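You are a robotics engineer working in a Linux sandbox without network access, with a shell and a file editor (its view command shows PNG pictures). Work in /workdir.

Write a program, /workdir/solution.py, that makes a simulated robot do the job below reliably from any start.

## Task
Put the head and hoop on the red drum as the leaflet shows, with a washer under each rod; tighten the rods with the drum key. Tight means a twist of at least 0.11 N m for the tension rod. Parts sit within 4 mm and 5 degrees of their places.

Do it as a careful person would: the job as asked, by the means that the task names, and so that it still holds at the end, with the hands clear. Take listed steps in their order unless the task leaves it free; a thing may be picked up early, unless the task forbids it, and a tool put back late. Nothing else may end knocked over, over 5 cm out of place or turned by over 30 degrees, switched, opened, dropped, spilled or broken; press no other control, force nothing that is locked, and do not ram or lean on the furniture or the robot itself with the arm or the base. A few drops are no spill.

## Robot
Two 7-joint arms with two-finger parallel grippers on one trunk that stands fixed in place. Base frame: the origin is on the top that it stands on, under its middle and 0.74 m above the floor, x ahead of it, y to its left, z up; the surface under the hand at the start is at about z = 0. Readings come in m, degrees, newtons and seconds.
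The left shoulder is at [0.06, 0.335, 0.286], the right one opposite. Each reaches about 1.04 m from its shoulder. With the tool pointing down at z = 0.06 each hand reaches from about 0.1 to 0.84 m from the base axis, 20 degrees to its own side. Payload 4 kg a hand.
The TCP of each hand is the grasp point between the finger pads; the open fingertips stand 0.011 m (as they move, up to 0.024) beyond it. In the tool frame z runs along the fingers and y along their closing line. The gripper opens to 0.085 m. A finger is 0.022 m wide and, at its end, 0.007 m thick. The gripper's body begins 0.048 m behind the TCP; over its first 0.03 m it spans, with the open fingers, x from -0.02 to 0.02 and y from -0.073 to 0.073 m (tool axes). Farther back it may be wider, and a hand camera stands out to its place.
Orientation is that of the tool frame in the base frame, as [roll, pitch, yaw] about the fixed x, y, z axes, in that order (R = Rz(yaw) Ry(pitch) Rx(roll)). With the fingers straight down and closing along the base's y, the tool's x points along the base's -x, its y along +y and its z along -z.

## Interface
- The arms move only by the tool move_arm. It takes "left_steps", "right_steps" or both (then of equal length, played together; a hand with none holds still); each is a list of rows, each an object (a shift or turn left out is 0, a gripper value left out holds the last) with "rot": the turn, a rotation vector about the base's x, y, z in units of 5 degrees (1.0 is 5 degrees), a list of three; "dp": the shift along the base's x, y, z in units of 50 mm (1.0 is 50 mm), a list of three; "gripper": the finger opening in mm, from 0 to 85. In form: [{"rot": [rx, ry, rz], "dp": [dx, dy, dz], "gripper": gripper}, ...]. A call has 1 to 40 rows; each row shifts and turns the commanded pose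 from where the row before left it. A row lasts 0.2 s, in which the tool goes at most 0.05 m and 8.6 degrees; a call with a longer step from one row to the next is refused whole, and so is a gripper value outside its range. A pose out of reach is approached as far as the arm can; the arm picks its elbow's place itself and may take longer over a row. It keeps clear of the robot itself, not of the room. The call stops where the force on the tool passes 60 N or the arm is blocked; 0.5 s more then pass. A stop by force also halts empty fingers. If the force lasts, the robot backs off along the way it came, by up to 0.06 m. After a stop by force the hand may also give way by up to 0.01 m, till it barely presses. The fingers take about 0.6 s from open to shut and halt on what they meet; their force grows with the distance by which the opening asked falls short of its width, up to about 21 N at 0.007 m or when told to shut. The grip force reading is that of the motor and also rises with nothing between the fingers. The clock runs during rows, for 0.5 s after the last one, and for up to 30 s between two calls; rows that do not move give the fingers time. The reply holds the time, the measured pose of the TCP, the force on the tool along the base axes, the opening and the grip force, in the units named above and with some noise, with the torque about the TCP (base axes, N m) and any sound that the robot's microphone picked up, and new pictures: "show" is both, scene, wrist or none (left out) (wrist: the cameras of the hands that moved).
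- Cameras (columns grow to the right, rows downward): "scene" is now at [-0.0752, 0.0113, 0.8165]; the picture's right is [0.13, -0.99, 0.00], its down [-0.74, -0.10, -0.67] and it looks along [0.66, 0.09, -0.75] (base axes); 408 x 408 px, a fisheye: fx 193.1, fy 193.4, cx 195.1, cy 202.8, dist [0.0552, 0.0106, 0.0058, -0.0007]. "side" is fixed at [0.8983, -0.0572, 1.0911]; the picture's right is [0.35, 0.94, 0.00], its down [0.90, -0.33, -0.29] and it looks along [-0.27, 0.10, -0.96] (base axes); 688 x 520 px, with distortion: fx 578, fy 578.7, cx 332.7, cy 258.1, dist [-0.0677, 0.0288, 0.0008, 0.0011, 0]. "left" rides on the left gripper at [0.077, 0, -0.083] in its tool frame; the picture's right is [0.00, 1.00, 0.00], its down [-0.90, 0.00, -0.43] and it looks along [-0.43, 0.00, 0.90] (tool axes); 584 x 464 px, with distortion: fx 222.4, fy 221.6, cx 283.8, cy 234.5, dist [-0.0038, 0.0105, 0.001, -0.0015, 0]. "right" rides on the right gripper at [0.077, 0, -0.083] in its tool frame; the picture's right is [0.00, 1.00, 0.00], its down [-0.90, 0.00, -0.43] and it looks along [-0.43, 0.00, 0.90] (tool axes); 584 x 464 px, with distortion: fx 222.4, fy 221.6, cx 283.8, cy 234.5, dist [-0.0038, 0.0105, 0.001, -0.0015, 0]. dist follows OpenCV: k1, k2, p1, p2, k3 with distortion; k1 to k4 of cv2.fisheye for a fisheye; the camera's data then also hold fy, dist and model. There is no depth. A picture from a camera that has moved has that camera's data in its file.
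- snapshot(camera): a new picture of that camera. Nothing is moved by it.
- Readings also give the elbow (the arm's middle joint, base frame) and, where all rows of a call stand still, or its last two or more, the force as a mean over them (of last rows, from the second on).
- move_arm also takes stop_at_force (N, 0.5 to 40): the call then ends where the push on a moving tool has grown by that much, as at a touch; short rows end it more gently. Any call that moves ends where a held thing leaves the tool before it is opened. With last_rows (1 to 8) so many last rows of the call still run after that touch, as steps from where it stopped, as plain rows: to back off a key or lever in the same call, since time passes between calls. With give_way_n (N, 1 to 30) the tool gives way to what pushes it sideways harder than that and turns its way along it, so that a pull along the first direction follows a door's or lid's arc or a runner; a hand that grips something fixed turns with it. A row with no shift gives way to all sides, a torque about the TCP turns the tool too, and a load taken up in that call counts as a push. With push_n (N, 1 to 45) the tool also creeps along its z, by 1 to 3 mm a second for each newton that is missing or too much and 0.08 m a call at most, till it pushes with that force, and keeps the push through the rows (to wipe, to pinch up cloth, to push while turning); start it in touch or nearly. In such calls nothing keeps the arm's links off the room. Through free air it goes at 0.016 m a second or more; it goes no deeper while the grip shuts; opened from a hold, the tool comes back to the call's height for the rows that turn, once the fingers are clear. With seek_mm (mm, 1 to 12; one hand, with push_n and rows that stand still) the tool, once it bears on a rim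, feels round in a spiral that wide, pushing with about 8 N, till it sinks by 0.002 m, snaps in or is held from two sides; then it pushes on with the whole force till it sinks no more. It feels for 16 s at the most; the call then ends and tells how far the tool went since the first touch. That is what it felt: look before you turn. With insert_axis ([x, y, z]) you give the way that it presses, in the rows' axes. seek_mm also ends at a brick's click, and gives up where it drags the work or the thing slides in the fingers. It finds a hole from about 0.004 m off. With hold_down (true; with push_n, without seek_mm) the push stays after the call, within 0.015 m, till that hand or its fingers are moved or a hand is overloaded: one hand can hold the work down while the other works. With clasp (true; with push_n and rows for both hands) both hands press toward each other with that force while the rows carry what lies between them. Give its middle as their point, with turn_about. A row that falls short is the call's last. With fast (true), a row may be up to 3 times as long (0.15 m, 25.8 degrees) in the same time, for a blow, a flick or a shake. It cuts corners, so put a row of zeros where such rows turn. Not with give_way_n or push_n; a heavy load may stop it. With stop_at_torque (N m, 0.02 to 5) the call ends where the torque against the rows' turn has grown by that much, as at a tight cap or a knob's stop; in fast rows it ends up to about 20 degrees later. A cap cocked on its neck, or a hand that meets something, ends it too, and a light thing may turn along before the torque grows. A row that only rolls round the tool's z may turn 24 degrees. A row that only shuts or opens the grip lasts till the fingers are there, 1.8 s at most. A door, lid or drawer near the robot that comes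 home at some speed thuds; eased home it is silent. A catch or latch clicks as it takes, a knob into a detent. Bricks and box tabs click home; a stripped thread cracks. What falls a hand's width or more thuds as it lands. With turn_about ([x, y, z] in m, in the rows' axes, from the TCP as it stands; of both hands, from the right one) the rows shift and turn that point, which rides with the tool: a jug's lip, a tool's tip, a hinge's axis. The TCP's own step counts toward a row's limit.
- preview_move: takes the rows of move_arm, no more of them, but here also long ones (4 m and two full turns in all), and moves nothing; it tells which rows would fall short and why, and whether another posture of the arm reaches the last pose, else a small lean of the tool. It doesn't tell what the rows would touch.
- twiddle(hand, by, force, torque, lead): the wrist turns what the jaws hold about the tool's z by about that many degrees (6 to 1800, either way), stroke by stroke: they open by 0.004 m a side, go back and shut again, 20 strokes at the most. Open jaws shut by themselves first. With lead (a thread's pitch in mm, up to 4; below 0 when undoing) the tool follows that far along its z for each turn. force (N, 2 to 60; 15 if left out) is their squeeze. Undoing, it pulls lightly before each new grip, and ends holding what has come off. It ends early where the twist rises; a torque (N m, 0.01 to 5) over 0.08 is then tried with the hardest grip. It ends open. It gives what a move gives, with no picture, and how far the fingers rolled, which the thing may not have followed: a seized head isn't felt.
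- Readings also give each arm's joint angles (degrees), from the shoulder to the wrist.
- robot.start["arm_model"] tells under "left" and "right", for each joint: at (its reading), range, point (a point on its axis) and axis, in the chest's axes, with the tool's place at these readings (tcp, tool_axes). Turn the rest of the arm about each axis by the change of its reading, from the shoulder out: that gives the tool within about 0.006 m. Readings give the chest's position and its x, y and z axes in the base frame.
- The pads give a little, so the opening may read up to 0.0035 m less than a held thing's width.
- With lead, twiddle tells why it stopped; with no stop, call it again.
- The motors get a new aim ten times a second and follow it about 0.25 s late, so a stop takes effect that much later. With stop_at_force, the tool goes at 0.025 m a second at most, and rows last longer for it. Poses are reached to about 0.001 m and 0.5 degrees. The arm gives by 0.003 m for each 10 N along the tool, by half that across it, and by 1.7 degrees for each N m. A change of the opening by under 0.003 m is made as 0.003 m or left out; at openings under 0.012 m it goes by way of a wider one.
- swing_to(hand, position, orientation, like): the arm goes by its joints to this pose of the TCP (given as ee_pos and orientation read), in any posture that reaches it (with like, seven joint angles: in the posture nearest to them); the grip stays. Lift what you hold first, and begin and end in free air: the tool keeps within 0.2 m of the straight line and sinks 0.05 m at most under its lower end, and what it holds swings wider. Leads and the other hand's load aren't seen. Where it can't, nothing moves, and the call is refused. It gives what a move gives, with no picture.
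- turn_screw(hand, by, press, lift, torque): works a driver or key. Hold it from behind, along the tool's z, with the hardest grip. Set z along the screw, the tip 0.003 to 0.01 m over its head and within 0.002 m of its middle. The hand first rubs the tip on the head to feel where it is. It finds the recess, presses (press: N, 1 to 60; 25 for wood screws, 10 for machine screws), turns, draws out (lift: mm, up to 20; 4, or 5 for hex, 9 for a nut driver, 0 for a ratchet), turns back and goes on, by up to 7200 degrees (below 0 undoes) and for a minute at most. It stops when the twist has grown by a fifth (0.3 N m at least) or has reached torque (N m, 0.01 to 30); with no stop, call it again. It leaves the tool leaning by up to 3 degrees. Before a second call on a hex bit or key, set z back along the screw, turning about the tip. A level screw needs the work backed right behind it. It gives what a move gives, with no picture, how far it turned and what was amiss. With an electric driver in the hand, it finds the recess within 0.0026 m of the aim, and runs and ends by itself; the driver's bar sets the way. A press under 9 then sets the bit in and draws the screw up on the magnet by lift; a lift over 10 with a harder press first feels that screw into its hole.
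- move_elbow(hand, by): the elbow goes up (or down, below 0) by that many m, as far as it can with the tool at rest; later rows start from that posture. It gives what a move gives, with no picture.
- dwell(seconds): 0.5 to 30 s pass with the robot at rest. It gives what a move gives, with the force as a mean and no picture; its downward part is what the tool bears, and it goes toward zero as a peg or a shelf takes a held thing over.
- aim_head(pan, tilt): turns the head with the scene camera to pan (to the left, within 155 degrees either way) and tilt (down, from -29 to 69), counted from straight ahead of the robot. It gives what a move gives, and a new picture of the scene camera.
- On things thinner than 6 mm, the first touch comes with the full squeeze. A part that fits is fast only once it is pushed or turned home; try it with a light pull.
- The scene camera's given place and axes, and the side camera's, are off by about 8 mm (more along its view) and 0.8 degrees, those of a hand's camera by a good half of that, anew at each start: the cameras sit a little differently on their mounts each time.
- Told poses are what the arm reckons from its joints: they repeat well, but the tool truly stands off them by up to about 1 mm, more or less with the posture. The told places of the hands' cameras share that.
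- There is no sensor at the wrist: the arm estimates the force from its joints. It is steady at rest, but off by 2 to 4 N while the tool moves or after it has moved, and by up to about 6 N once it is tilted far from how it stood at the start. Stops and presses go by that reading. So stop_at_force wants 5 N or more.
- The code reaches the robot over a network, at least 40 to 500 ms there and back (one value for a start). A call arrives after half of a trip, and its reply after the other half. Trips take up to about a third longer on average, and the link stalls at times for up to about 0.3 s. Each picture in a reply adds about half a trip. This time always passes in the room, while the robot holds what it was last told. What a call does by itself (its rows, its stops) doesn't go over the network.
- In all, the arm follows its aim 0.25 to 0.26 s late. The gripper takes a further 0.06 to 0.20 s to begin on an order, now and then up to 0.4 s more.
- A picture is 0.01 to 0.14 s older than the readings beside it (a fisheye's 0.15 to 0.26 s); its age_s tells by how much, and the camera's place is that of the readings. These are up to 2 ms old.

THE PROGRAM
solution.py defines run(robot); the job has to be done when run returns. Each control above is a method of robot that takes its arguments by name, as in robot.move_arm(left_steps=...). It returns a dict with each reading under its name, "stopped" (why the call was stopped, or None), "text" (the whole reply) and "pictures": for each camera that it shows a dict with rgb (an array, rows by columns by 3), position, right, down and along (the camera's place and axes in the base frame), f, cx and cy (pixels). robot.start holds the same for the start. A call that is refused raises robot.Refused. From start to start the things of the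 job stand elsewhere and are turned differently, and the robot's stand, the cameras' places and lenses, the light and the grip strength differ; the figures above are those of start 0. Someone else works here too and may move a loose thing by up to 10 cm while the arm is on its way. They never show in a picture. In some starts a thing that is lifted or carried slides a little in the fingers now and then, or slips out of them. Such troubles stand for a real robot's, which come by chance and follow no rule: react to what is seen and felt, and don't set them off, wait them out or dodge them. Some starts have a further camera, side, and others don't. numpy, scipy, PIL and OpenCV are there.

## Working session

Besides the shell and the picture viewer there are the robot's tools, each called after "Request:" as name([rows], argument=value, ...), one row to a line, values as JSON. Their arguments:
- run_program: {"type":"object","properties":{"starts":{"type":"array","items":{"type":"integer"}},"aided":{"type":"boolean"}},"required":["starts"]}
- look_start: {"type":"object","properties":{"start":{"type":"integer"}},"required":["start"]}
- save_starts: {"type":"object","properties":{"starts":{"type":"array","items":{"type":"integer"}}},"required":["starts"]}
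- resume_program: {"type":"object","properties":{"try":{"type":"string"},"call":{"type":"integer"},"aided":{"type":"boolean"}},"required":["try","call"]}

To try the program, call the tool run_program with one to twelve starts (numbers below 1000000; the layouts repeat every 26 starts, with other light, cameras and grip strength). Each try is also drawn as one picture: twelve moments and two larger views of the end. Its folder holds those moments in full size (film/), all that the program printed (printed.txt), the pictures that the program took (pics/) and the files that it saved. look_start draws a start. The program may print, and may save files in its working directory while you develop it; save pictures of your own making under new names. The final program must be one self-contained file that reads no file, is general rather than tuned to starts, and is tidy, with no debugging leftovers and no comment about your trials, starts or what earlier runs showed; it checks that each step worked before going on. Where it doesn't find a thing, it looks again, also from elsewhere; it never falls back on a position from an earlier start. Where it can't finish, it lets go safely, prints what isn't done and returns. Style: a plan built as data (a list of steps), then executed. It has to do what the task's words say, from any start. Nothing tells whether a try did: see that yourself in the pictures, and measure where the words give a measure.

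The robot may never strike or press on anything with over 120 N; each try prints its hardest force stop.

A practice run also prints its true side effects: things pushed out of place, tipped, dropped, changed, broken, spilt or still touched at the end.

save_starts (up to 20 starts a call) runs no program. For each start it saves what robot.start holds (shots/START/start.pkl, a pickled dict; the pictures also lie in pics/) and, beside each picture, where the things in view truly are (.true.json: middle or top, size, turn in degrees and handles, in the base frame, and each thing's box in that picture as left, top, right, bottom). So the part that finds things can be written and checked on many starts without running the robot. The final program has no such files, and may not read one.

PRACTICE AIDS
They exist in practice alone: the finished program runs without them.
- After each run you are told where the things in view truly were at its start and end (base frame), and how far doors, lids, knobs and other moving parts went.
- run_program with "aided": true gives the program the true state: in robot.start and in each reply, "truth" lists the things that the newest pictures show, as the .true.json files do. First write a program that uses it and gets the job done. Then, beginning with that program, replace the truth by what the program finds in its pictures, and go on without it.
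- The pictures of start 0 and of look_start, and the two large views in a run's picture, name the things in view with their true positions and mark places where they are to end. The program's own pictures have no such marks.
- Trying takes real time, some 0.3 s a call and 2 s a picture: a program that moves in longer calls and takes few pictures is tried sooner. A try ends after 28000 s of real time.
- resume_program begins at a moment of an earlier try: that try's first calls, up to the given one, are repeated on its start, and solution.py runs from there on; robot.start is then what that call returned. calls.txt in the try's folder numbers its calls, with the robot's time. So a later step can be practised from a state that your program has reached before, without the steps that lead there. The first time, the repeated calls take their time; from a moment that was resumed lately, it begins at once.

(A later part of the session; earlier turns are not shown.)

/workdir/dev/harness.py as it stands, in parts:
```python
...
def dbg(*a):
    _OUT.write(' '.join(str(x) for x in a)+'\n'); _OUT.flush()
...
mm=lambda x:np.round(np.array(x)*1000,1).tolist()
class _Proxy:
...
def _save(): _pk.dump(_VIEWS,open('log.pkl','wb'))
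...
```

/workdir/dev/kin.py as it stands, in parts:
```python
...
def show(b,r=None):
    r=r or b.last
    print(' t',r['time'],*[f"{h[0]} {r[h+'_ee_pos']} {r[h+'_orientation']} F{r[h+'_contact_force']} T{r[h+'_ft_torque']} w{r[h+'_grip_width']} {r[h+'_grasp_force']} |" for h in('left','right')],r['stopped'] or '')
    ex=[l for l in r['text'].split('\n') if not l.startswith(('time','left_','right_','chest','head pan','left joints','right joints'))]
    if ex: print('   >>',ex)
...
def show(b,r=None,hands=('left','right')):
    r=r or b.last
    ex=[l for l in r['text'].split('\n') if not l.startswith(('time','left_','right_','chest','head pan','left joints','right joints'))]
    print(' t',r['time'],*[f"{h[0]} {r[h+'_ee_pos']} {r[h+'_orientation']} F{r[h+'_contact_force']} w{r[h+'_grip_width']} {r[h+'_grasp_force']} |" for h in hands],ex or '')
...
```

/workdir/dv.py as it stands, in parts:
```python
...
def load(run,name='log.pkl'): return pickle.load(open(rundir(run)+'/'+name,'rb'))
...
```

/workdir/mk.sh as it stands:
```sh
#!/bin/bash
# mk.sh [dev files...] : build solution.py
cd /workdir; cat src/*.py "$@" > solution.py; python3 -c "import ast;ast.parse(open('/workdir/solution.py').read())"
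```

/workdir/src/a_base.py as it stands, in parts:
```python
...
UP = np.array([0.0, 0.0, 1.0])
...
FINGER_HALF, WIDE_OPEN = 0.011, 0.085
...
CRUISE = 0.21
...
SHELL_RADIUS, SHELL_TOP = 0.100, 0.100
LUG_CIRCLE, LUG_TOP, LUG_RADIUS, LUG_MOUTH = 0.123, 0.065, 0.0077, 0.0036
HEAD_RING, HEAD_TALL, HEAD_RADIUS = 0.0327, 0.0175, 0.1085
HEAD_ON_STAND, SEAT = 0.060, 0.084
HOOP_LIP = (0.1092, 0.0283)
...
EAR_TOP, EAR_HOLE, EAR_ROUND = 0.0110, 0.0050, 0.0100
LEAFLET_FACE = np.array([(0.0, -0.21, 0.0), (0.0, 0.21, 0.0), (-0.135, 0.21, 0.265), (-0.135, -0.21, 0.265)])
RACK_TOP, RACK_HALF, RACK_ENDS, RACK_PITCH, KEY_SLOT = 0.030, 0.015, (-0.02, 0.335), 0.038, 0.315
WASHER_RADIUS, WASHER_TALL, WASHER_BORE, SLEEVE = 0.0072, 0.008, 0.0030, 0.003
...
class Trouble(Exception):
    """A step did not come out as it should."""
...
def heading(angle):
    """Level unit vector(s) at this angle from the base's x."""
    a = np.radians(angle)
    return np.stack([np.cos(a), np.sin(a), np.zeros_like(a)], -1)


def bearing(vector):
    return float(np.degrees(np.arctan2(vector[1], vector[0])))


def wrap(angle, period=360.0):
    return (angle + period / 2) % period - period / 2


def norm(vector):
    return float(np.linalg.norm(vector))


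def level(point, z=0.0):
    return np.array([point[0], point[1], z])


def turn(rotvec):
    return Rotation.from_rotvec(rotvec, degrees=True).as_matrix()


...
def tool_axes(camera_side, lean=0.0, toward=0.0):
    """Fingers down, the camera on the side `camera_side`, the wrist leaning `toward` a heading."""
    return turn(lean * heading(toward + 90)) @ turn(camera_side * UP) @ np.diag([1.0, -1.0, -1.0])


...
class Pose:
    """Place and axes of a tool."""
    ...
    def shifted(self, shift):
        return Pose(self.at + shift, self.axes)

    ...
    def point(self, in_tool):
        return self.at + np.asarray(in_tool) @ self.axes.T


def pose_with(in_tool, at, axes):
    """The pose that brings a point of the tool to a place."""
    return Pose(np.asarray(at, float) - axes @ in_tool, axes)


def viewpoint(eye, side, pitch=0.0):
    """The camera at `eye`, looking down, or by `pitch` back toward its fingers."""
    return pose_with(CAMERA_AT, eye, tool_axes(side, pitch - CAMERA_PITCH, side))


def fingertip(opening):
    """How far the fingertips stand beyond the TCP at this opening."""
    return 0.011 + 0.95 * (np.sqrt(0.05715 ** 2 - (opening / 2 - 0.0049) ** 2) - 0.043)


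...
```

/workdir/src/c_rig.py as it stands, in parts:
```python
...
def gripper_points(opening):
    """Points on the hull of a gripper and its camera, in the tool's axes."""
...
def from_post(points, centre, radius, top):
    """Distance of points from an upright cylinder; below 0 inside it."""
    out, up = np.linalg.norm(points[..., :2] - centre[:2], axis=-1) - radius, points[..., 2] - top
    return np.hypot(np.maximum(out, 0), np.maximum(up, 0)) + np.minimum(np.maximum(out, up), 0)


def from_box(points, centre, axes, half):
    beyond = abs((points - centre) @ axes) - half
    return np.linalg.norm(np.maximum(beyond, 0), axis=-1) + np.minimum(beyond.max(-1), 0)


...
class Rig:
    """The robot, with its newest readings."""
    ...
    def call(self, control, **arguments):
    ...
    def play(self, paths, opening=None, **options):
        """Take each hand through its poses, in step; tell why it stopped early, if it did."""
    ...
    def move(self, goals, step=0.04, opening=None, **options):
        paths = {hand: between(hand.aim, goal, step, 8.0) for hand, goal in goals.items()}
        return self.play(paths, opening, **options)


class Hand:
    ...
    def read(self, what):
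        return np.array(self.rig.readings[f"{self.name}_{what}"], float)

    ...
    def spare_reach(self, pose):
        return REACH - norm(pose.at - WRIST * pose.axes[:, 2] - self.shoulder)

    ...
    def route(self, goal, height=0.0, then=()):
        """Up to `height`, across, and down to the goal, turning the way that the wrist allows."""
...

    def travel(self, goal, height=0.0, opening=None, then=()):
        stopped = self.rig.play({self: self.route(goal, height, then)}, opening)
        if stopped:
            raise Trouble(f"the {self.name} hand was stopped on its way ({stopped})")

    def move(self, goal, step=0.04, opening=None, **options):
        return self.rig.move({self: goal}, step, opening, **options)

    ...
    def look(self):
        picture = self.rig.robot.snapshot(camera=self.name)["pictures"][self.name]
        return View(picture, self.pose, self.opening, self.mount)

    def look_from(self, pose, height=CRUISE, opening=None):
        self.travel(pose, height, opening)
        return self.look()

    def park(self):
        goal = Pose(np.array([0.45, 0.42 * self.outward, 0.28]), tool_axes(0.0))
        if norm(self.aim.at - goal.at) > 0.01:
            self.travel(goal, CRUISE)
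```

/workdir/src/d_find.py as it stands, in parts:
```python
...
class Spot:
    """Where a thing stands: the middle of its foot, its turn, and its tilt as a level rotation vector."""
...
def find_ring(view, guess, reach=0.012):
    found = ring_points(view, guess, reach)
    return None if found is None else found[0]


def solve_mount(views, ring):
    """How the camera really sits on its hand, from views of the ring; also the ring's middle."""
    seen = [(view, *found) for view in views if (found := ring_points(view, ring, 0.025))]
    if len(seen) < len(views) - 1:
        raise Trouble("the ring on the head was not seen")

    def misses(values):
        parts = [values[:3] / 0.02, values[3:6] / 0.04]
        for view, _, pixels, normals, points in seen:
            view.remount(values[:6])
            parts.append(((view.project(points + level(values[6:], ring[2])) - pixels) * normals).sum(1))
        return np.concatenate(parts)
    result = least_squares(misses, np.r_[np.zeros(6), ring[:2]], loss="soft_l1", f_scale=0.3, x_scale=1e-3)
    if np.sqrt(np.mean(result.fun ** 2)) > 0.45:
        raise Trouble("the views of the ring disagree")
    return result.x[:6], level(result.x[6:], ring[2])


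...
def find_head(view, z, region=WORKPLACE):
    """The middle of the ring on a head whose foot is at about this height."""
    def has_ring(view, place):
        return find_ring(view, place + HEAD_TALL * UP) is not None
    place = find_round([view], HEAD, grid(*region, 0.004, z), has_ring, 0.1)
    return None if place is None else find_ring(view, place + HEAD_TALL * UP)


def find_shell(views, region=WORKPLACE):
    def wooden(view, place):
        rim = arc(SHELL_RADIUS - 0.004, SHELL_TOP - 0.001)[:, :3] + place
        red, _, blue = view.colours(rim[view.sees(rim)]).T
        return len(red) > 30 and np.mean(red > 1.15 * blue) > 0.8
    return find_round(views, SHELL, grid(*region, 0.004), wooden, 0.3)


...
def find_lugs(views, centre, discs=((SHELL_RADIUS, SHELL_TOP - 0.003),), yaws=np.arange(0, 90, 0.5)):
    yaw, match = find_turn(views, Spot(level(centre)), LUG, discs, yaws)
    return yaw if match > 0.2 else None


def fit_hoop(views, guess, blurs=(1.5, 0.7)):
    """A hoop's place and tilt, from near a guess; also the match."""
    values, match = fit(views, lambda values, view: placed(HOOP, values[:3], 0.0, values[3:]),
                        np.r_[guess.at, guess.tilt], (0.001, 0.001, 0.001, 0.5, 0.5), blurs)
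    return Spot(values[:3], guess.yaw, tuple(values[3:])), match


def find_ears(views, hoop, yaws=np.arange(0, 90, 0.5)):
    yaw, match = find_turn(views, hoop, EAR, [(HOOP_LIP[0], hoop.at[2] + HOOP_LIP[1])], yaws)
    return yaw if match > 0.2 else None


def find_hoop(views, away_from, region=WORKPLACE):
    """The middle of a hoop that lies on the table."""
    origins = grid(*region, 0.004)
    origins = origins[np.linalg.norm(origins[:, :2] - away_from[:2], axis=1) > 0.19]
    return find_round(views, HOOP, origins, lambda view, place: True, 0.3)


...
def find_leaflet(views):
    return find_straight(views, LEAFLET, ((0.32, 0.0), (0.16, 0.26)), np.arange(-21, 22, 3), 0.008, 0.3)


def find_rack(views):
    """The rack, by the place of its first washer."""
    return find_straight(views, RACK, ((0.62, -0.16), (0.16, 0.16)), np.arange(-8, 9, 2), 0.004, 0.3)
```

```bash
cd /workdir; python3 - <<'E'
s=open('/workdir/src/a_base.py').read()
s=s.replace("0.123, 0.065, 0.0077, 0.0036","0.122, 0.063, 0.0082, 0.0038").replace("0.030, 0.015, (-0.02, 0.335)","0.030, 0.018, (-0.02, 0.34)")
s=s.replace("HEAD_ON_STAND, SEAT = 0.060, 0.084","HEAD_ON_STAND, HEAD_SEAT, HOOP_SEAT = 0.060, 0.084, 0.083")
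open('/workdir/src/a_base.py','w').write(s)
s=open('/workdir/src/c_rig.py').read()
s=s.replace('''    def travel(self, goal, height=0.0, opening=None, then=()):
        stopped = self.rig.play({self: self.route(goal, height, then)}, opening)''','''    def travel(self, goal, height=0.0, opening=None, then=()):
        way = self.route(goal, height, then)
        stopped = self.rig.play({self: way + way[-1:] * 2}, opening)''')
open('/workdir/src/c_rig.py','w').write(s)
E
cat > src/e_job.py <<'E'


# ---------------------------------------------------------------- what is known of the workplace

class Job:
    """The robot and what it has found out so far."""

    def __init__(self, robot):
        self.rig = Rig(robot)
        self.left, self.right = self.rig.hands
        self.leaflet = self.rack = self.drum = self.head = self.hoop = self.stand = None
        self.drum_shape = [(SHELL_RADIUS, SHELL_TOP)]
        self.lug_top = LUG_TOP

    @property
    def ring(self):
        """Middle of the ring on the head, once the head is on the shell."""
        return level(self.drum.at, HEAD_SEAT + HEAD_TALL)

    def station(self, index):
        """Heading of a lug from the drum's middle."""
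        return self.drum.yaw + 90 * index

    def lug(self, index, z=0.0):
        return level(self.drum.at, z) + LUG_CIRCLE * heading(self.station(index))

    def slot(self, along):
        """A place on the rack's middle line, measured from the first washer."""
        return self.rack.at + along * heading(self.rack.yaw + 90)

    def clearance(self, points, drum=True, rack=True):
        """The least distance of these points from the things that must not be bumped."""
        face = self.leaflet.put(np.hstack([LEAFLET_FACE, LEAFLET_FACE]))[:, :3]
        width, slope = face[1] - face[0], face[3] - face[0]
        axes = np.array([width / norm(width), slope / norm(slope), np.cross(width, slope) / norm(np.cross(width, slope))]).T
        gaps = [from_box(points, face.mean(0), axes, np.array([norm(width), norm(slope), 0.0]) / 2)]
        if drum:
            gaps += [from_post(points, self.drum.at, radius, top) for radius, top in self.drum_shape]
            gaps += [from_post(points, self.lug(k), EAR_ROUND, self.lug_top) for k in range(4)]
        if rack:
            gaps += [from_post(points, self.slot(along), RACK_HALF + 0.004, RACK_TOP + (0.04 if along > 0.14 else 0.008))
                     for along in np.arange(*RACK_ENDS, 0.015)]
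        return float(np.min(gaps))

    def alone(self, hand):
        """This hand, with the other one out of its way."""
        for other in self.rig.hands:
            if other is not hand:
                other.park()
        return hand

    def nearest(self, pose):
        return max(self.rig.hands, key=lambda hand: hand.spare_reach(pose))


def seek(hand, stations, finder, what):
    """Look from one station after another until the finder has a result."""
    views = []
    for pose in stations:
        views.append(hand.look_from(pose, min(pose.at[2], 0.3), WIDE_OPEN))
        found = finder(views[-2:])
        if found is not None:
            return found
    raise Trouble(f"{what} was not found")


def overviews(hand, first_y):
    """High viewpoints over the workplace, beginning near a given side of it."""
    ys = sorted((-0.22, 0.0, 0.22), key=lambda y: abs(y - first_y))
    return [viewpoint((x, y, z), side * -hand.outward) for x, z, side in ((0.46, 0.44, 20), (0.42, 0.46, 75))
            for y in ys if y * hand.outward > -0.1]


def above(centre, hand, z, count=3):
    """Viewpoints straight over a round thing, with the fingers on different sides."""
    away = bearing(centre - hand.shoulder)
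    return [viewpoint(level(centre, z) - 0.015 * heading(away + a), away + a) for a in (35, -45, 0)[:count]]


def calibrate(hand, ring):
    """Measure how the camera sits on its hand by turning it over the head's ring; give the ring's middle."""
    away = bearing(ring - hand.shoulder)
    stations = [(100, 0.10, 0.0), (0, 0.10, 0.0), (-100, 0.10, 0.0), (-100, 0.045, 0.0), (0, 0.045, 0.0),
                (0, 0.07, -0.06), (100, 0.045, 0.0), (100, 0.07, -0.06), (100, 0.07, 0.03)]
    views = [hand.look_from(Pose(ring + up * UP + out * heading(away + a), tool_axes(away + a)), CRUISE if k == 0 else 0.0, WIDE_OPEN)
             for k, (a, up, out) in enumerate(stations)]
    hand.mount, ring = solve_mount(views, ring)
    return ring


def locate_head(job):
    def on_stand(views):
        return find_head(views[-1], HEAD_ON_STAND)
    job.stand = level(seek(job.alone(job.right), overviews(job.right, -0.22), on_stand, "the head"))


def measure_right_camera(job):
    job.stand = level(calibrate(job.alone(job.right), job.stand + (HEAD_ON_STAND + HEAD_TALL) * UP))
    job.head = Spot(job.stand + HEAD_ON_STAND * UP)


def locate_furnishings(job):
    hand = job.alone(job.right)
    stations = [viewpoint(eye, side) for eye, side in (((0.42, -0.16, 0.46), 80), ((0.42, 0.10, 0.46), 70),
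                                                       ((0.50, 0.0, 0.44), 20), ((0.38, -0.05, 0.46), 100))]

    def both(views):
        found = (find_leaflet(views), find_rack(views), find_shell(views)) if len(views) > 1 else (None,)
        return None if any(thing is None for thing in found) else found
    job.leaflet, job.rack, shell = seek(hand, stations, both, "the leaflet, the rack or the shell")
    job.drum = Spot(shell)


def locate_shell(job):
    """The bare shell and its lugs, from straight above; if it is no longer there, look for it."""
    hand = job.alone(job.right)
    for _ in range(3):
        views = [hand.look_from(pose, CRUISE, WIDE_OPEN) for pose in above(job.drum.at, hand, 0.335, 2)]
        centre = find_shell(views, (job.drum.at, 0.016))
        yaw = None if centre is None else find_lugs(views, centre)
        if yaw is not None:
            job.drum = Spot(centre, yaw)
            return
        job.drum = Spot(seek(hand, overviews(hand, 0.0), find_shell, "the shell"))
    raise Trouble("the shell's lugs were not found")
E
cat > src/f_clasp.py <<'E'


# ---------------------------------------------------------------- head and hoop, carried between both hands

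CLASP_OPENING, CLASP_LEAN, CLASP_FORCE = 0.040, 15.0, 12.0


@dataclass
class Rim:
    """The edge by which a round part is clasped: its radius, its height over the foot, and the part's height."""
    radius: float
    z: float
    tall: float


HEAD_RIM, HOOP_RIM = Rim(HEAD_RADIUS, 0.0, 0.018), Rim(*HOOP_LIP, 0.030)


def clasp_poses(job, rim, foot, azimuth, gap=0.0):
    """Each hand with the edges of its two fingers against the rim, the left one at this heading."""
    touch = np.array([FINGER_HALF, 0.0, fingertip(CLASP_OPENING) - 0.0065])
    out = np.sqrt(rim.radius ** 2 - (CLASP_OPENING / 2) ** 2) + gap
    return {hand: pose_with(touch, foot + rim.z * UP + out * heading(a), tool_axes(a + 180, CLASP_LEAN, a))
            for hand, a in ((job.left, azimuth), (job.right, azimuth + 180))}


def choose_clasp(job, rim, foot, high, spins):
    """The heading to take a part by and the turn to give it, for the most room and reach."""
    hull = gripper_points(CLASP_OPENING)

    def room(at, azimuth, placing):
        poses = clasp_poses(job, rim, at, azimuth, 0.008)
        gaps = [job.clearance(pose.point(hull), drum=not placing) for pose in poses.values()]
        reach = [hand.spare_reach(pose.shifted((high - at[2]) * UP)) + 0.02 for hand, pose in poses.items()]
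        return min(*gaps, *reach, 0.03) - 0.00004 * abs(azimuth - (bearing(at) + 90))
    seat = level(job.drum.at, HEAD_SEAT)
    options = [(min(room(foot, a, False), room(seat, a + spin, True)) - 0.00002 * abs(spin), a, spin)
               for a in range(20, 165, 5) for spin in spins if 40 <= a + spin <= 150]
    margin, azimuth, spin = max(options)
    return (azimuth, spin) if margin > 0.0 else None


class Clasp:
    """A round part squeezed between the two hands."""

    def __init__(self, job, rim, foot, azimuth):
        self.job, self.rig, self.rim, self.foot, self.azimuth = job, job.rig, rim, foot, azimuth
        self.span = self.offset = None

    def poses(self, gap, lift=0.0):
        return clasp_poses(self.job, self.rim, self.foot + lift * UP, self.azimuth, gap)

    def hover(self):
        poses = self.poses(0.006, self.rim.tall - self.rim.z + 0.025)
        for hand in sorted(poses, key=lambda hand: -hand.outward * self.foot[1]):
            hand.travel(poses[hand], CRUISE if norm(hand.aim.at - poses[hand].at) > 0.03 else 0.0, CLASP_OPENING)

    def close(self):
        if self.rig.move(self.poses(0.006), 0.005, stop_at_force=8):
            raise Trouble("a hand met something beside the part")
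        self.rig.move(self.poses(0.0005), 0.003)
        self.rig.play({hand: [hand.aim] * 7 for hand in self.rig.hands}, clasp=True, push_n=CLASP_FORCE,
                      turn_about=(self.middle() - self.job.right.pose.at).tolist())
        self.span, self.offset = self.width(), self.foot - self.middle()

    def middle(self):
        return (self.job.left.pose.at + self.job.right.pose.at) / 2

    def width(self):
        return norm(self.job.left.pose.at - self.job.right.pose.at)

    def where(self):
        """The middle of the part's foot, reckoned from the hands."""
        return self.middle() + self.offset

    def carry(self, shift, spin=0.0, tilt=(0.0, 0.0), step=0.012, **options):
        """Shift the part, and turn it about the middle of its foot."""
        pivot, swing = self.where(), np.array([tilt[0], tilt[1], spin])
        count = int(np.ceil(max(norm(shift) / step, norm(swing) / 2.5, 2)))
        shares = np.r_[0.3, np.ones(count - 1), 0.3].cumsum() / (count - 0.4)
        paths = {hand: [Pose(pivot + u * shift + turn(u * swing) @ (hand.aim.at - pivot), turn(u * swing) @ hand.aim.axes)
                        for u in [*shares, 1.0, 1.0]] for hand in self.rig.hands}
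        self.azimuth += spin
        return self.rig.play(paths, **options)

    def carry_to(self, foot, spin=0.0, step=0.012):
        stopped = self.carry(foot - self.where(), spin, step=step)
        if stopped:
            raise Trouble(f"the hands were stopped while carrying ({stopped})")

    def open(self):
        self.rig.move({hand: hand.aim.shifted(0.011 * heading(self.azimuth + 90 - 90 * hand.outward))
                       for hand in self.rig.hands}, 0.003)
        self.rig.move({hand: hand.aim.shifted(0.045 * UP) for hand in self.rig.hands}, 0.015)
        self.rig.call("dwell", seconds=0.5)


def fit_head(job):
    high = SHELL_TOP + 0.022
    choice = choose_clasp(job, HEAD_RIM, job.head.at, high, (0, -15, -30, -45, 15, 30))
    if choice is None:
        raise Trouble("there is no room to take the head")
    azimuth, spin = choice
    clasp = Clasp(job, HEAD_RIM, job.head.at, azimuth)
    clasp.hover()
    ring = find_ring(job.right.look(), job.head.at + HEAD_TALL * UP)
    if ring is None:
        raise Trouble("the head is no longer on its stand")
    clasp.foot = level(ring, job.head.at[2])
    clasp.close()
    clasp.carry_to(level(clasp.where(), high), step=0.008)
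    clasp.carry_to(level(job.drum.at, high), spin)
    clasp.carry_to(level(job.drum.at, SHELL_TOP + 0.006), step=0.006)
    for _ in range(3):
        ring = find_ring(job.right.look(), clasp.where() + HEAD_TALL * UP)
        if ring is None:
            raise Trouble("the head slipped from the hands")
        if norm(level(job.drum.at - ring)) < 0.0007:
            break
        clasp.carry(level(job.drum.at - ring))
    clasp.carry((HEAD_SEAT + HEAD_TALL + 0.001 - ring[2]) * UP, step=0.002, stop_at_force=10)
    clasp.open()
    ring = find_ring(job.right.look(), job.ring)
    if ring is None or norm(level(ring - job.ring)) > 0.003 or abs(ring[2] - job.ring[2]) > 0.003:
        raise Trouble("the head does not sit on the shell")
    job.drum_shape.append((HEAD_RADIUS, HEAD_SEAT + 0.008))


def measure_left_camera(job):
    calibrate(job.alone(job.left), job.ring)


def locate_hoop(job):
    hand = job.alone(job.left)
    for _ in range(3):
        centre = seek(hand, overviews(hand, 0.22), lambda views: find_hoop(views[-1:], job.drum.at), "the hoop")
        views = [hand.look_from(pose, CRUISE) for pose in above(centre, hand, 0.27, 2)]
        centre = find_hoop(views, job.drum.at, (centre, 0.012))
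        yaw = None if centre is None else find_ears(views, Spot(centre))
        if yaw is not None:
            job.hoop = Spot(centre, yaw)
            return
    raise Trouble("the hoop's ears were not found")


def hoop_over_ring(job, guess):
    """The hoop as both cameras see it, each measuring against the head's ring; None if it is not there."""
    spots = []
    for hand in job.rig.hands:
        view = hand.look()
        ring, (hoop, match) = find_ring(view, job.ring), fit_hoop([view], guess, (3.0, 1.5, 0.7))
        if ring is not None and match > 0.45:
            spots.append(np.r_[hoop.at - ring + job.ring, hoop.tilt])
    return Spot(np.mean(spots, 0)[:3], guess.yaw, tuple(np.mean(spots, 0)[3:])) if spots else None


def fit_hoop_on(job):
    high, low = HEAD_SEAT + HEAD_TALL + 0.016, HEAD_SEAT + HEAD_TALL + 0.005
    choice = choose_clasp(job, HOOP_RIM, job.hoop.at, high, wrap(job.drum.yaw - job.hoop.yaw, 90) + np.array([-90, 0, 90]))
    if choice is None:
        raise Trouble("there is no room to take the hoop")
    azimuth, spin = choice
    clasp = Clasp(job, HOOP_RIM, job.hoop.at, azimuth)
    clasp.hover()
    hoop, match = fit_hoop([hand.look() for hand in job.rig.hands], job.hoop)
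    if match < 0.4 or norm(hoop.at - job.hoop.at) > 0.004:
        raise Trouble("the hoop is no longer where it was")
    clasp.foot = level(hoop.at)
    clasp.close()
    clasp.carry_to(level(clasp.where(), high), step=0.008)
    clasp.carry_to(level(job.drum.at, high), spin)
    for attempt in range(6):
        hoop = hoop_over_ring(job, Spot(clasp.where()))
        if hoop is None:
            raise Trouble("the hoop slipped from the hands")
        shift = level(job.drum.at, low) - hoop.at
        if norm(shift[:2]) < 0.0005 and abs(shift[2]) < 0.002 and norm(hoop.tilt) < 0.4 or attempt == 5:
            break
        clasp.carry(shift, tilt=-np.array(hoop.tilt), step=0.005)
    clasp.carry((HOOP_SEAT + 0.0015 - hoop.at[2]) * UP, step=0.002, stop_at_force=14)
    clasp.open()
    job.hoop = hoop_over_ring(job, Spot(level(job.drum.at, HOOP_SEAT), job.drum.yaw))
    if job.hoop is None:
        raise Trouble("the hoop does not lie on the head")
    job.drum_shape += [(0.112, HOOP_SEAT + EAR_TOP), (HOOP_LIP[0], HOOP_SEAT + HOOP_RIM.tall)]
    job.lug_top = HOOP_SEAT + EAR_TOP
E
cat >> dev/harness.py <<'E'
def _tr(names=('drum shell','drum head','drum hoop')):
    T=_ROBOT[0].snapshot(camera='scene').get('truth') or []
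    dbg('   TRUE',*[f"{t['name'][5:]} {t['centre']} y{t['yaw']} t{t['tilt']};" for t in T if t['name'] in names])
def _trace(name):
    f=globals()[name]
    def g(*a,**k):
        r=f(*a,**k); dbg('   =',name,_fmt(r)); return r
    globals()[name]=g
def _fmt(r):
    if isinstance(r,Spot): return f'Spot({mm(r.at)},{r.yaw:.2f},{np.round(r.tilt,2).tolist()})'
    if isinstance(r,tuple): return '('+', '.join(_fmt(x) for x in r)+')'
    if isinstance(r,np.ndarray): return str(mm(r))
    if isinstance(r,float): return f'{r:.4g}'
    return str(r)
for _n in ('find_ring','find_shell','find_turn','fit_hoop','find_hoop','find_leaflet','find_rack','solve_mount','choose_clasp','hoop_over_ring'): _trace(_n)
def _dump(job,index):
    rig=job.rig; robot=rig.robot; rig.robot=None; rd=rig.readings; rig.readings={k:v for k,v in rd.items() if k!='pictures'}
    import copyreg
    try: _pk.dump(_flat(job),open(f'state_{index:02d}_{_N[0]}.pkl','wb'))
    finally: rig.robot=robot; rig.readings=rd
def _flat(o):
    if isinstance(o,Hand): return ('Hand',o.name)
    if isinstance(o,Job): return dict(job={k:_flat(v) for k,v in vars(o).items() if k not in('rig','left','right')},hands={h.name:{k:_flat(v) for k,v in vars(h).items() if k!='rig'} for h in o.rig.hands})
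    if hasattr(o,'__dataclass_fields__'): return ('DC',type(o).__name__,{k:_flat(v) for k,v in vars(o).items()})
    if isinstance(o,list): return [_flat(x) for x in o]
    if isinstance(o,dict): return {k:_flat(v) for k,v in o.items()}
    return o
def _unflat(o,job):
    if isinstance(o,tuple) and o and isinstance(o[0],str) and o[0]=='Hand': return getattr(job,o[1])
    if isinstance(o,tuple) and o and isinstance(o[0],str) and o[0]=='DC': return globals()[o[1]](**{k:_unflat(v,job) for k,v in o[2].items()})
    if isinstance(o,list): return [_unflat(x,job) for x in o]
    if isinstance(o,dict): return {k:_unflat(v,job) for k,v in o.items()}
    return o
def _restore(robot,path):
    import glob as _g
    path=_g.glob(path)[0]; st=_pk.load(open(path,'rb')); _N[0]=int(path[:-4].split('_')[-1])
    s0=_pk.load(open('/workdir/shots/0/start.pkl','rb')); robot.start=dict(robot.start); robot.start.setdefault('arm_model',s0['arm_model'])
    job=Job(robot)
    for k,v in st['job'].items(): setattr(job,k,_unflat(v,job))
    for h in job.rig.hands:
        for k,v in st['hands'][h.name].items(): setattr(h,k,_unflat(v,job))
    return job
E
cat > dev/s2.py <<'E'
_open0=Clasp.open; _carry0=Clasp.carry
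def _carry(s,*a,**k):
    r=_carry0(s,*a,**k); dbg('   span change',mm(s.width()-s.span),'where',mm(s.where())); _tr(); return r
Clasp.carry=_carry
def run(robot):
    robot=_ROBOT[0]=_Proxy(robot); job=Job(robot)
    try:
        for i,f in enumerate([locate_head,measure_right_camera,locate_furnishings,locate_shell,fit_head,measure_left_camera,locate_hoop,fit_hoop_on]):
            _TAG[0]=f.__name__; dbg('STEP',i,f.__name__); f(job); _tr(); _dump(job,i)
    except Exception: dbg(_tb.format_exc())
    _save()
E
./mk.sh dev/harness.py dev/s2.py
```

```text
(no output)
```

Request:
run_program(starts=[2], aided=true)

```text
start 2: the program ran to its end; ended at 98 s after 46 calls; force stops 0; side effects: tom head is still touched; picture: runs/020_start2/film.png
truly, at the start (base frame, m): drum shell middle [0.515, -0.062, 0.05], turned -4.0 degrees; drum head middle [0.56, -0.295, 0.069], turned 90.0 degrees; drum hoop middle [0.538, 0.319, 0.015], turned 178.0 degrees; sleeved washer middle [0.694, -0.17, 0.033], turned 90.0 degrees; sleeved washer middle [0.694, -0.132, 0.033], turned 90.0 degrees; sleeved washer middle [0.694, -0.094, 0.033], turned 90.0 degrees; sleeved washer middle [0.694, -0.056, 0.033], turned 90.0 degrees; tension rod middle [0.694, -0.018, 0.03], turned 90.0 degrees; tension rod middle [0.694, 0.02, 0.03], turned 90.0 degrees; tension rod middle [0.694, 0.058, 0.03], turned 90.0 degrees; tension rod middle [0.694, 0.096, 0.03], turned 90.0 degrees; leaflet middle [0.277, 0.101, 0.133], turned 88.0 degrees; drum key middle [0.694, 0.145, 0.05], turned -180.0 degrees
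truly, at the end (base frame, m): drum shell middle [0.515, -0.062, 0.05], turned -4.0 degrees; drum head middle [0.515, -0.064, 0.116], turned 73.0 degrees; drum hoop middle [0.538, 0.319, 0.015], turned 178.0 degrees; sleeved washer middle [0.694, -0.17, 0.033], turned 90.0 degrees; sleeved washer middle [0.694, -0.132, 0.033], turned 90.0 degrees; sleeved washer middle [0.694, -0.094, 0.033], turned 90.0 degrees; sleeved washer middle [0.694, -0.056, 0.033], turned 90.0 degrees; tension rod middle [0.694, -0.018, 0.03], turned 90.0 degrees; tension rod middle [0.694, 0.02, 0.03], turned 90.0 degrees; tension rod middle [0.694, 0.058, 0.03], turned 90.0 degrees; tension rod middle [0.694, 0.096, 0.03], turned 90.0 degrees; leaflet middle [0.277, 0.101, 0.133], turned 88.0 degrees; drum key middle [0.694, 0.145, 0.05], turned -180.0 degrees
```

```bash
cd /workdir; grep -v " view " runs/020_start2/out.txt | cut -c1-250 | awk '/STEP 4|STEP 7/{f=1} /STEP 5/{f=0} f||!/^  #/' | sed 's/ Tz[-0-9.]* w[0-9.]* q7=[-0-9.]*//g'
```

```text
STEP 0 locate_head
   = find_ring [564.8, -291.3, 79.9]
   = find_ring None
   = find_ring None
   = find_ring None
   = find_ring None
   = find_ring None
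   = find_ring [564.8, -291.3, 79.9]
   TRUE shell [0.515, -0.062, 0.05] y-4.0 t0; head [0.56, -0.295, 0.069] y90.0 t0; hoop [0.538, 0.319, 0.015] y178.0 t0;
STEP 1 measure_right_camera
   = solve_mount ([5.1, 2.1, 0.1, -7.8, -10.5, 7.6], [560.4, -295.0, 77.5])
   TRUE shell [0.515, -0.062, 0.05] y-4.0 t0; head [0.56, -0.295, 0.069] y90.0 t0; hoop [0.538, 0.319, 0.015] y178.0 t0;
STEP 2 locate_furnishings
   = find_leaflet Spot([373.0, 95.7, 0.0],-1.96,[0.0, 0.0])
   = find_rack Spot([694.5, -170.5, 0.0],0.09,[0.0, 0.0])
   = find_shell [515.1, -62.3, 0.0]
   TRUE shell [0.515, -0.062, 0.05] y-4.0 t0; head [0.56, -0.295, 0.069] y90.0 t0; hoop [0.538, 0.319, 0.015] y178.0 t0;
STEP 3 locate_shell
   = find_shell [515.0, -61.9, 0.0]
   = find_turn (41.53, 0.6767)
   TRUE shell [0.515, -0.062, 0.05] y-4.0 t0; head [0.56, -0.295, 0.069] y90.0 t0; hoop [0.538, 0.319, 0.015] y178.0 t0;
STEP 4 fit_head
   = choose_clasp (155, -15)
  #34 t=73.0 30 r [675.0, -350.6, 116.1] [179.9, -15.0, 154.8] F[-0.3, -1.9, -0.3] 
  #35 t=78.8 24 l [444.3, -242.0, 116.0] [-179.9, -14.9, -25.0] F[1.7, -1.5, -0.4] 
   = find_ring [560.6, -294.8, 77.1]
  #37 t=82.0 9 l [444.2, -242.2, 72.9] [-179.9, -14.9, -25.0] F[1.4, -1.3, 0.5] r [674.9, -351.2, 72.3] [180.0, -15.0, 154.8] F[2.3, -1.4, 1.9] 
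  #38 t=83.2 2 l [449.2, -244.2, 73.2] [-179.9, -14.9, -25.0] F[1.0, -1.3, -0.1] r [670.8, -349.0, 72.6] [179.9, -15.0, 154.8] F[1.5, -3.0, 1.0] 
  #39 t=85.5 7 l [450.2, -246.0, 72.2] [-179.7, -14.2, -24.7] F[-7.1, 5.3, 2.2] r [667.4, -350.1, 76.4] [179.9, -14.0, 154.6] F[12.4, -8.3, 1.0] 
  #40 t=88.5 11 l [449.8, -246.4, 131.5] [-179.7, -13.9, -24.9] F[-10.0, 4.1, -0.3] r [666.8, -350.6, 137.3] [180.0, -14.0, 154.5] F[10.6, -10.1, 0.2] 
   span change -0.1 where [560.1, -295.2, 120.1]
   TRUE shell [0.515, -0.062, 0.05] y-4.0 t0; head [0.559, -0.296, 0.13] y90.0 t2; hoop [0.538, 0.319, 0.015] y178.0 t0;
  #42 t=94.5 23 l [424.1, 16.1, 134.9] [179.8, -14.0, -39.6] F[-5.9, 5.0, 0.0] r [604.5, -144.0, 137.9] [179.8, -14.4, 139.2] F[9.7, -9.2, -0.3] 
   span change 0.3 where [516.1, -60.7, 122.1]
   TRUE shell [0.515, -0.062, 0.05] y-4.0 t0; head [0.516, -0.062, 0.132] y73.0 t1; hoop [0.538, 0.319, 0.015] y178.0 t0;
  #44 t=97.2 6 l [423.6, 15.1, 119.2] [-180.0, -14.2, -39.8] F[-7.5, 7.5, 0.0] r [604.0, -145.3, 122.0] [179.7, -14.4, 139.3] F[9.0, -8.2, 1.8] 
   span change 0.5 where [515.6, -61.8, 106.3]
   TRUE shell [0.515, -0.062, 0.05] y-4.0 t0; head [0.515, -0.064, 0.116] y73.0 t1; hoop [0.538, 0.319, 0.015] y178.0 t0;
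   = find_ring None
Traceback (most recent call last):
  File "solution.py", line 1032, in run
    _TAG[0]=f.__name__; dbg('STEP',i,f.__name__); f(job); _tr(); _dump(job,i)
                                                  ~^^^^^
  File "solution.py", line 880, in fit_head
    raise Trouble("the head slipped from the hands")
<run_path>.Trouble: the head slipped from the hands
```

```bash
cd /workdir; python3 - <<'E'
s=open('/workdir/src/f_clasp.py').read()
s=s.replace('''CLASP_OPENING, CLASP_LEAN, CLASP_FORCE = 0.040, 15.0, 12.0
''','''CLASP_OPENING, CLASP_LEAN, CLASP_FORCE = 0.040, 15.0, 12.0
CLASP_TOUCH = np.array([FINGER_HALF, 0.0, fingertip(CLASP_OPENING) - 0.0065])
''')
s=s.replace('''    touch = np.array([FINGER_HALF, 0.0, fingertip(CLASP_OPENING) - 0.0065])
''','').replace("pose_with(touch, foot","pose_with(CLASP_TOUCH, foot")
a=s.index("        self.rig.move(self.poses(0.0005), 0.003)"); b=s.index("    def carry(self")
s=s[:a]+'''        gap = -0.001
        while True:
            self.rig.move(self.poses(gap), 0.003)
            lack = CLASP_FORCE - self.squeeze()
            if lack < 1.5:
                return
            gap -= min(lack / 6000, 0.0015)
            if gap < -0.009:
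                raise Trouble("the hands found nothing between them")

    def squeeze(self):
        self.rig.call("dwell", seconds=0.5)
        return float((self.job.left.read("contact_force") - self.job.right.read("contact_force")) @ heading(self.azimuth)) / 2

    def where(self):
        """The middle of the part's foot: the four fingers centre the part between them."""
        return np.mean([hand.pose.point(CLASP_TOUCH) for hand in self.rig.hands], 0) - self.rim.z * UP

'''+s[b:]
s=s.replace("        self.span = self.offset = None\n","")
s=s.replace('''            raise Trouble(f"the hands were stopped while carrying ({stopped})")
''','''            raise Trouble(f"the hands were stopped while carrying ({stopped})")
        if self.squeeze() < 0.4 * CLASP_FORCE:
            raise Trouble("the part slipped from the hands")
''')
a=s.index("    for _ in range(3):\n        ring = find_ring(job.right.look(), clasp.where()"); b=s.index("    clasp.open()\n    ring")
s=s[:a]+'''    clasp.carry(level(job.drum.at, HEAD_SEAT + 0.001) - clasp.where(), step=0.002, stop_at_force=10)
'''+s[b:]
s=s.replace("clasp.carry_to(level(job.drum.at, SHELL_TOP + 0.006), step=0.006)","clasp.carry_to(level(job.drum.at, SHELL_TOP + 0.008), step=0.006)")
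open('/workdir/src/f_clasp.py','w').write(s)
E
sed -i "s/dbg('   span change',mm(s.width()-s.span),'where'/dbg('   where'/" dev/s2.py; ./mk.sh dev/harness.py dev/s2.py
cat > show.sh <<'E'
#!/bin/bash
# show.sh run [from-step-regex] : compact log
f=$(ls -d /workdir/runs/$1* | head -1)/out.txt
awk -v p="${2:-STEP}" -v q="${3:-^NEVER}" '$0~p{f=1} $0~q{f=0} f' $f | grep -v " view " | sed 's/ Tz[-0-9.]* / /g; s/ q7=[-0-9.]*//g; s/, / /g' | cut -c1-${W:-230}
E
chmod +x show.sh
```

```text
(no output)
```

Request:
run_program(starts=[2], aided=true)

```text
start 2: the program ran to its end; ended at 252 s after 141 calls; force stops 0; side effects: none; picture: runs/021_start2/film.png
truly, at the start (base frame, m): drum shell middle [0.515, -0.062, 0.05], turned -4.0 degrees; drum head middle [0.56, -0.295, 0.069], turned 90.0 degrees; drum hoop middle [0.538, 0.319, 0.015], turned 178.0 degrees; sleeved washer middle [0.694, -0.17, 0.033], turned 90.0 degrees; sleeved washer middle [0.694, -0.132, 0.033], turned 90.0 degrees; sleeved washer middle [0.694, -0.094, 0.033], turned 90.0 degrees; sleeved washer middle [0.694, -0.056, 0.033], turned 90.0 degrees; tension rod middle [0.694, -0.018, 0.03], turned 90.0 degrees; tension rod middle [0.694, 0.02, 0.03], turned 90.0 degrees; tension rod middle [0.694, 0.058, 0.03], turned 90.0 degrees; tension rod middle [0.694, 0.096, 0.03], turned 90.0 degrees; leaflet middle [0.277, 0.101, 0.133], turned 88.0 degrees; drum key middle [0.694, 0.145, 0.05], turned -180.0 degrees
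truly, at the end (base frame, m): drum shell middle [0.515, -0.062, 0.05], turned -4.0 degrees; drum head middle [0.515, -0.061, 0.093], turned 75.0 degrees; drum hoop middle [0.515, -0.06, 0.098], turned 177.0 degrees; sleeved washer middle [0.694, -0.17, 0.033], turned 90.0 degrees; sleeved washer middle [0.694, -0.132, 0.033], turned 90.0 degrees; sleeved washer middle [0.694, -0.094, 0.033], turned 90.0 degrees; sleeved washer middle [0.694, -0.056, 0.033], turned 90.0 degrees; tension rod middle [0.694, -0.018, 0.03], turned 90.0 degrees; tension rod middle [0.694, 0.02, 0.03], turned 90.0 degrees; tension rod middle [0.694, 0.058, 0.03], turned 90.0 degrees; tension rod middle [0.694, 0.096, 0.03], turned 90.0 degrees; leaflet middle [0.277, 0.101, 0.133], turned 88.0 degrees; drum key middle [0.694, 0.145, 0.05], turned -180.0 degrees
```

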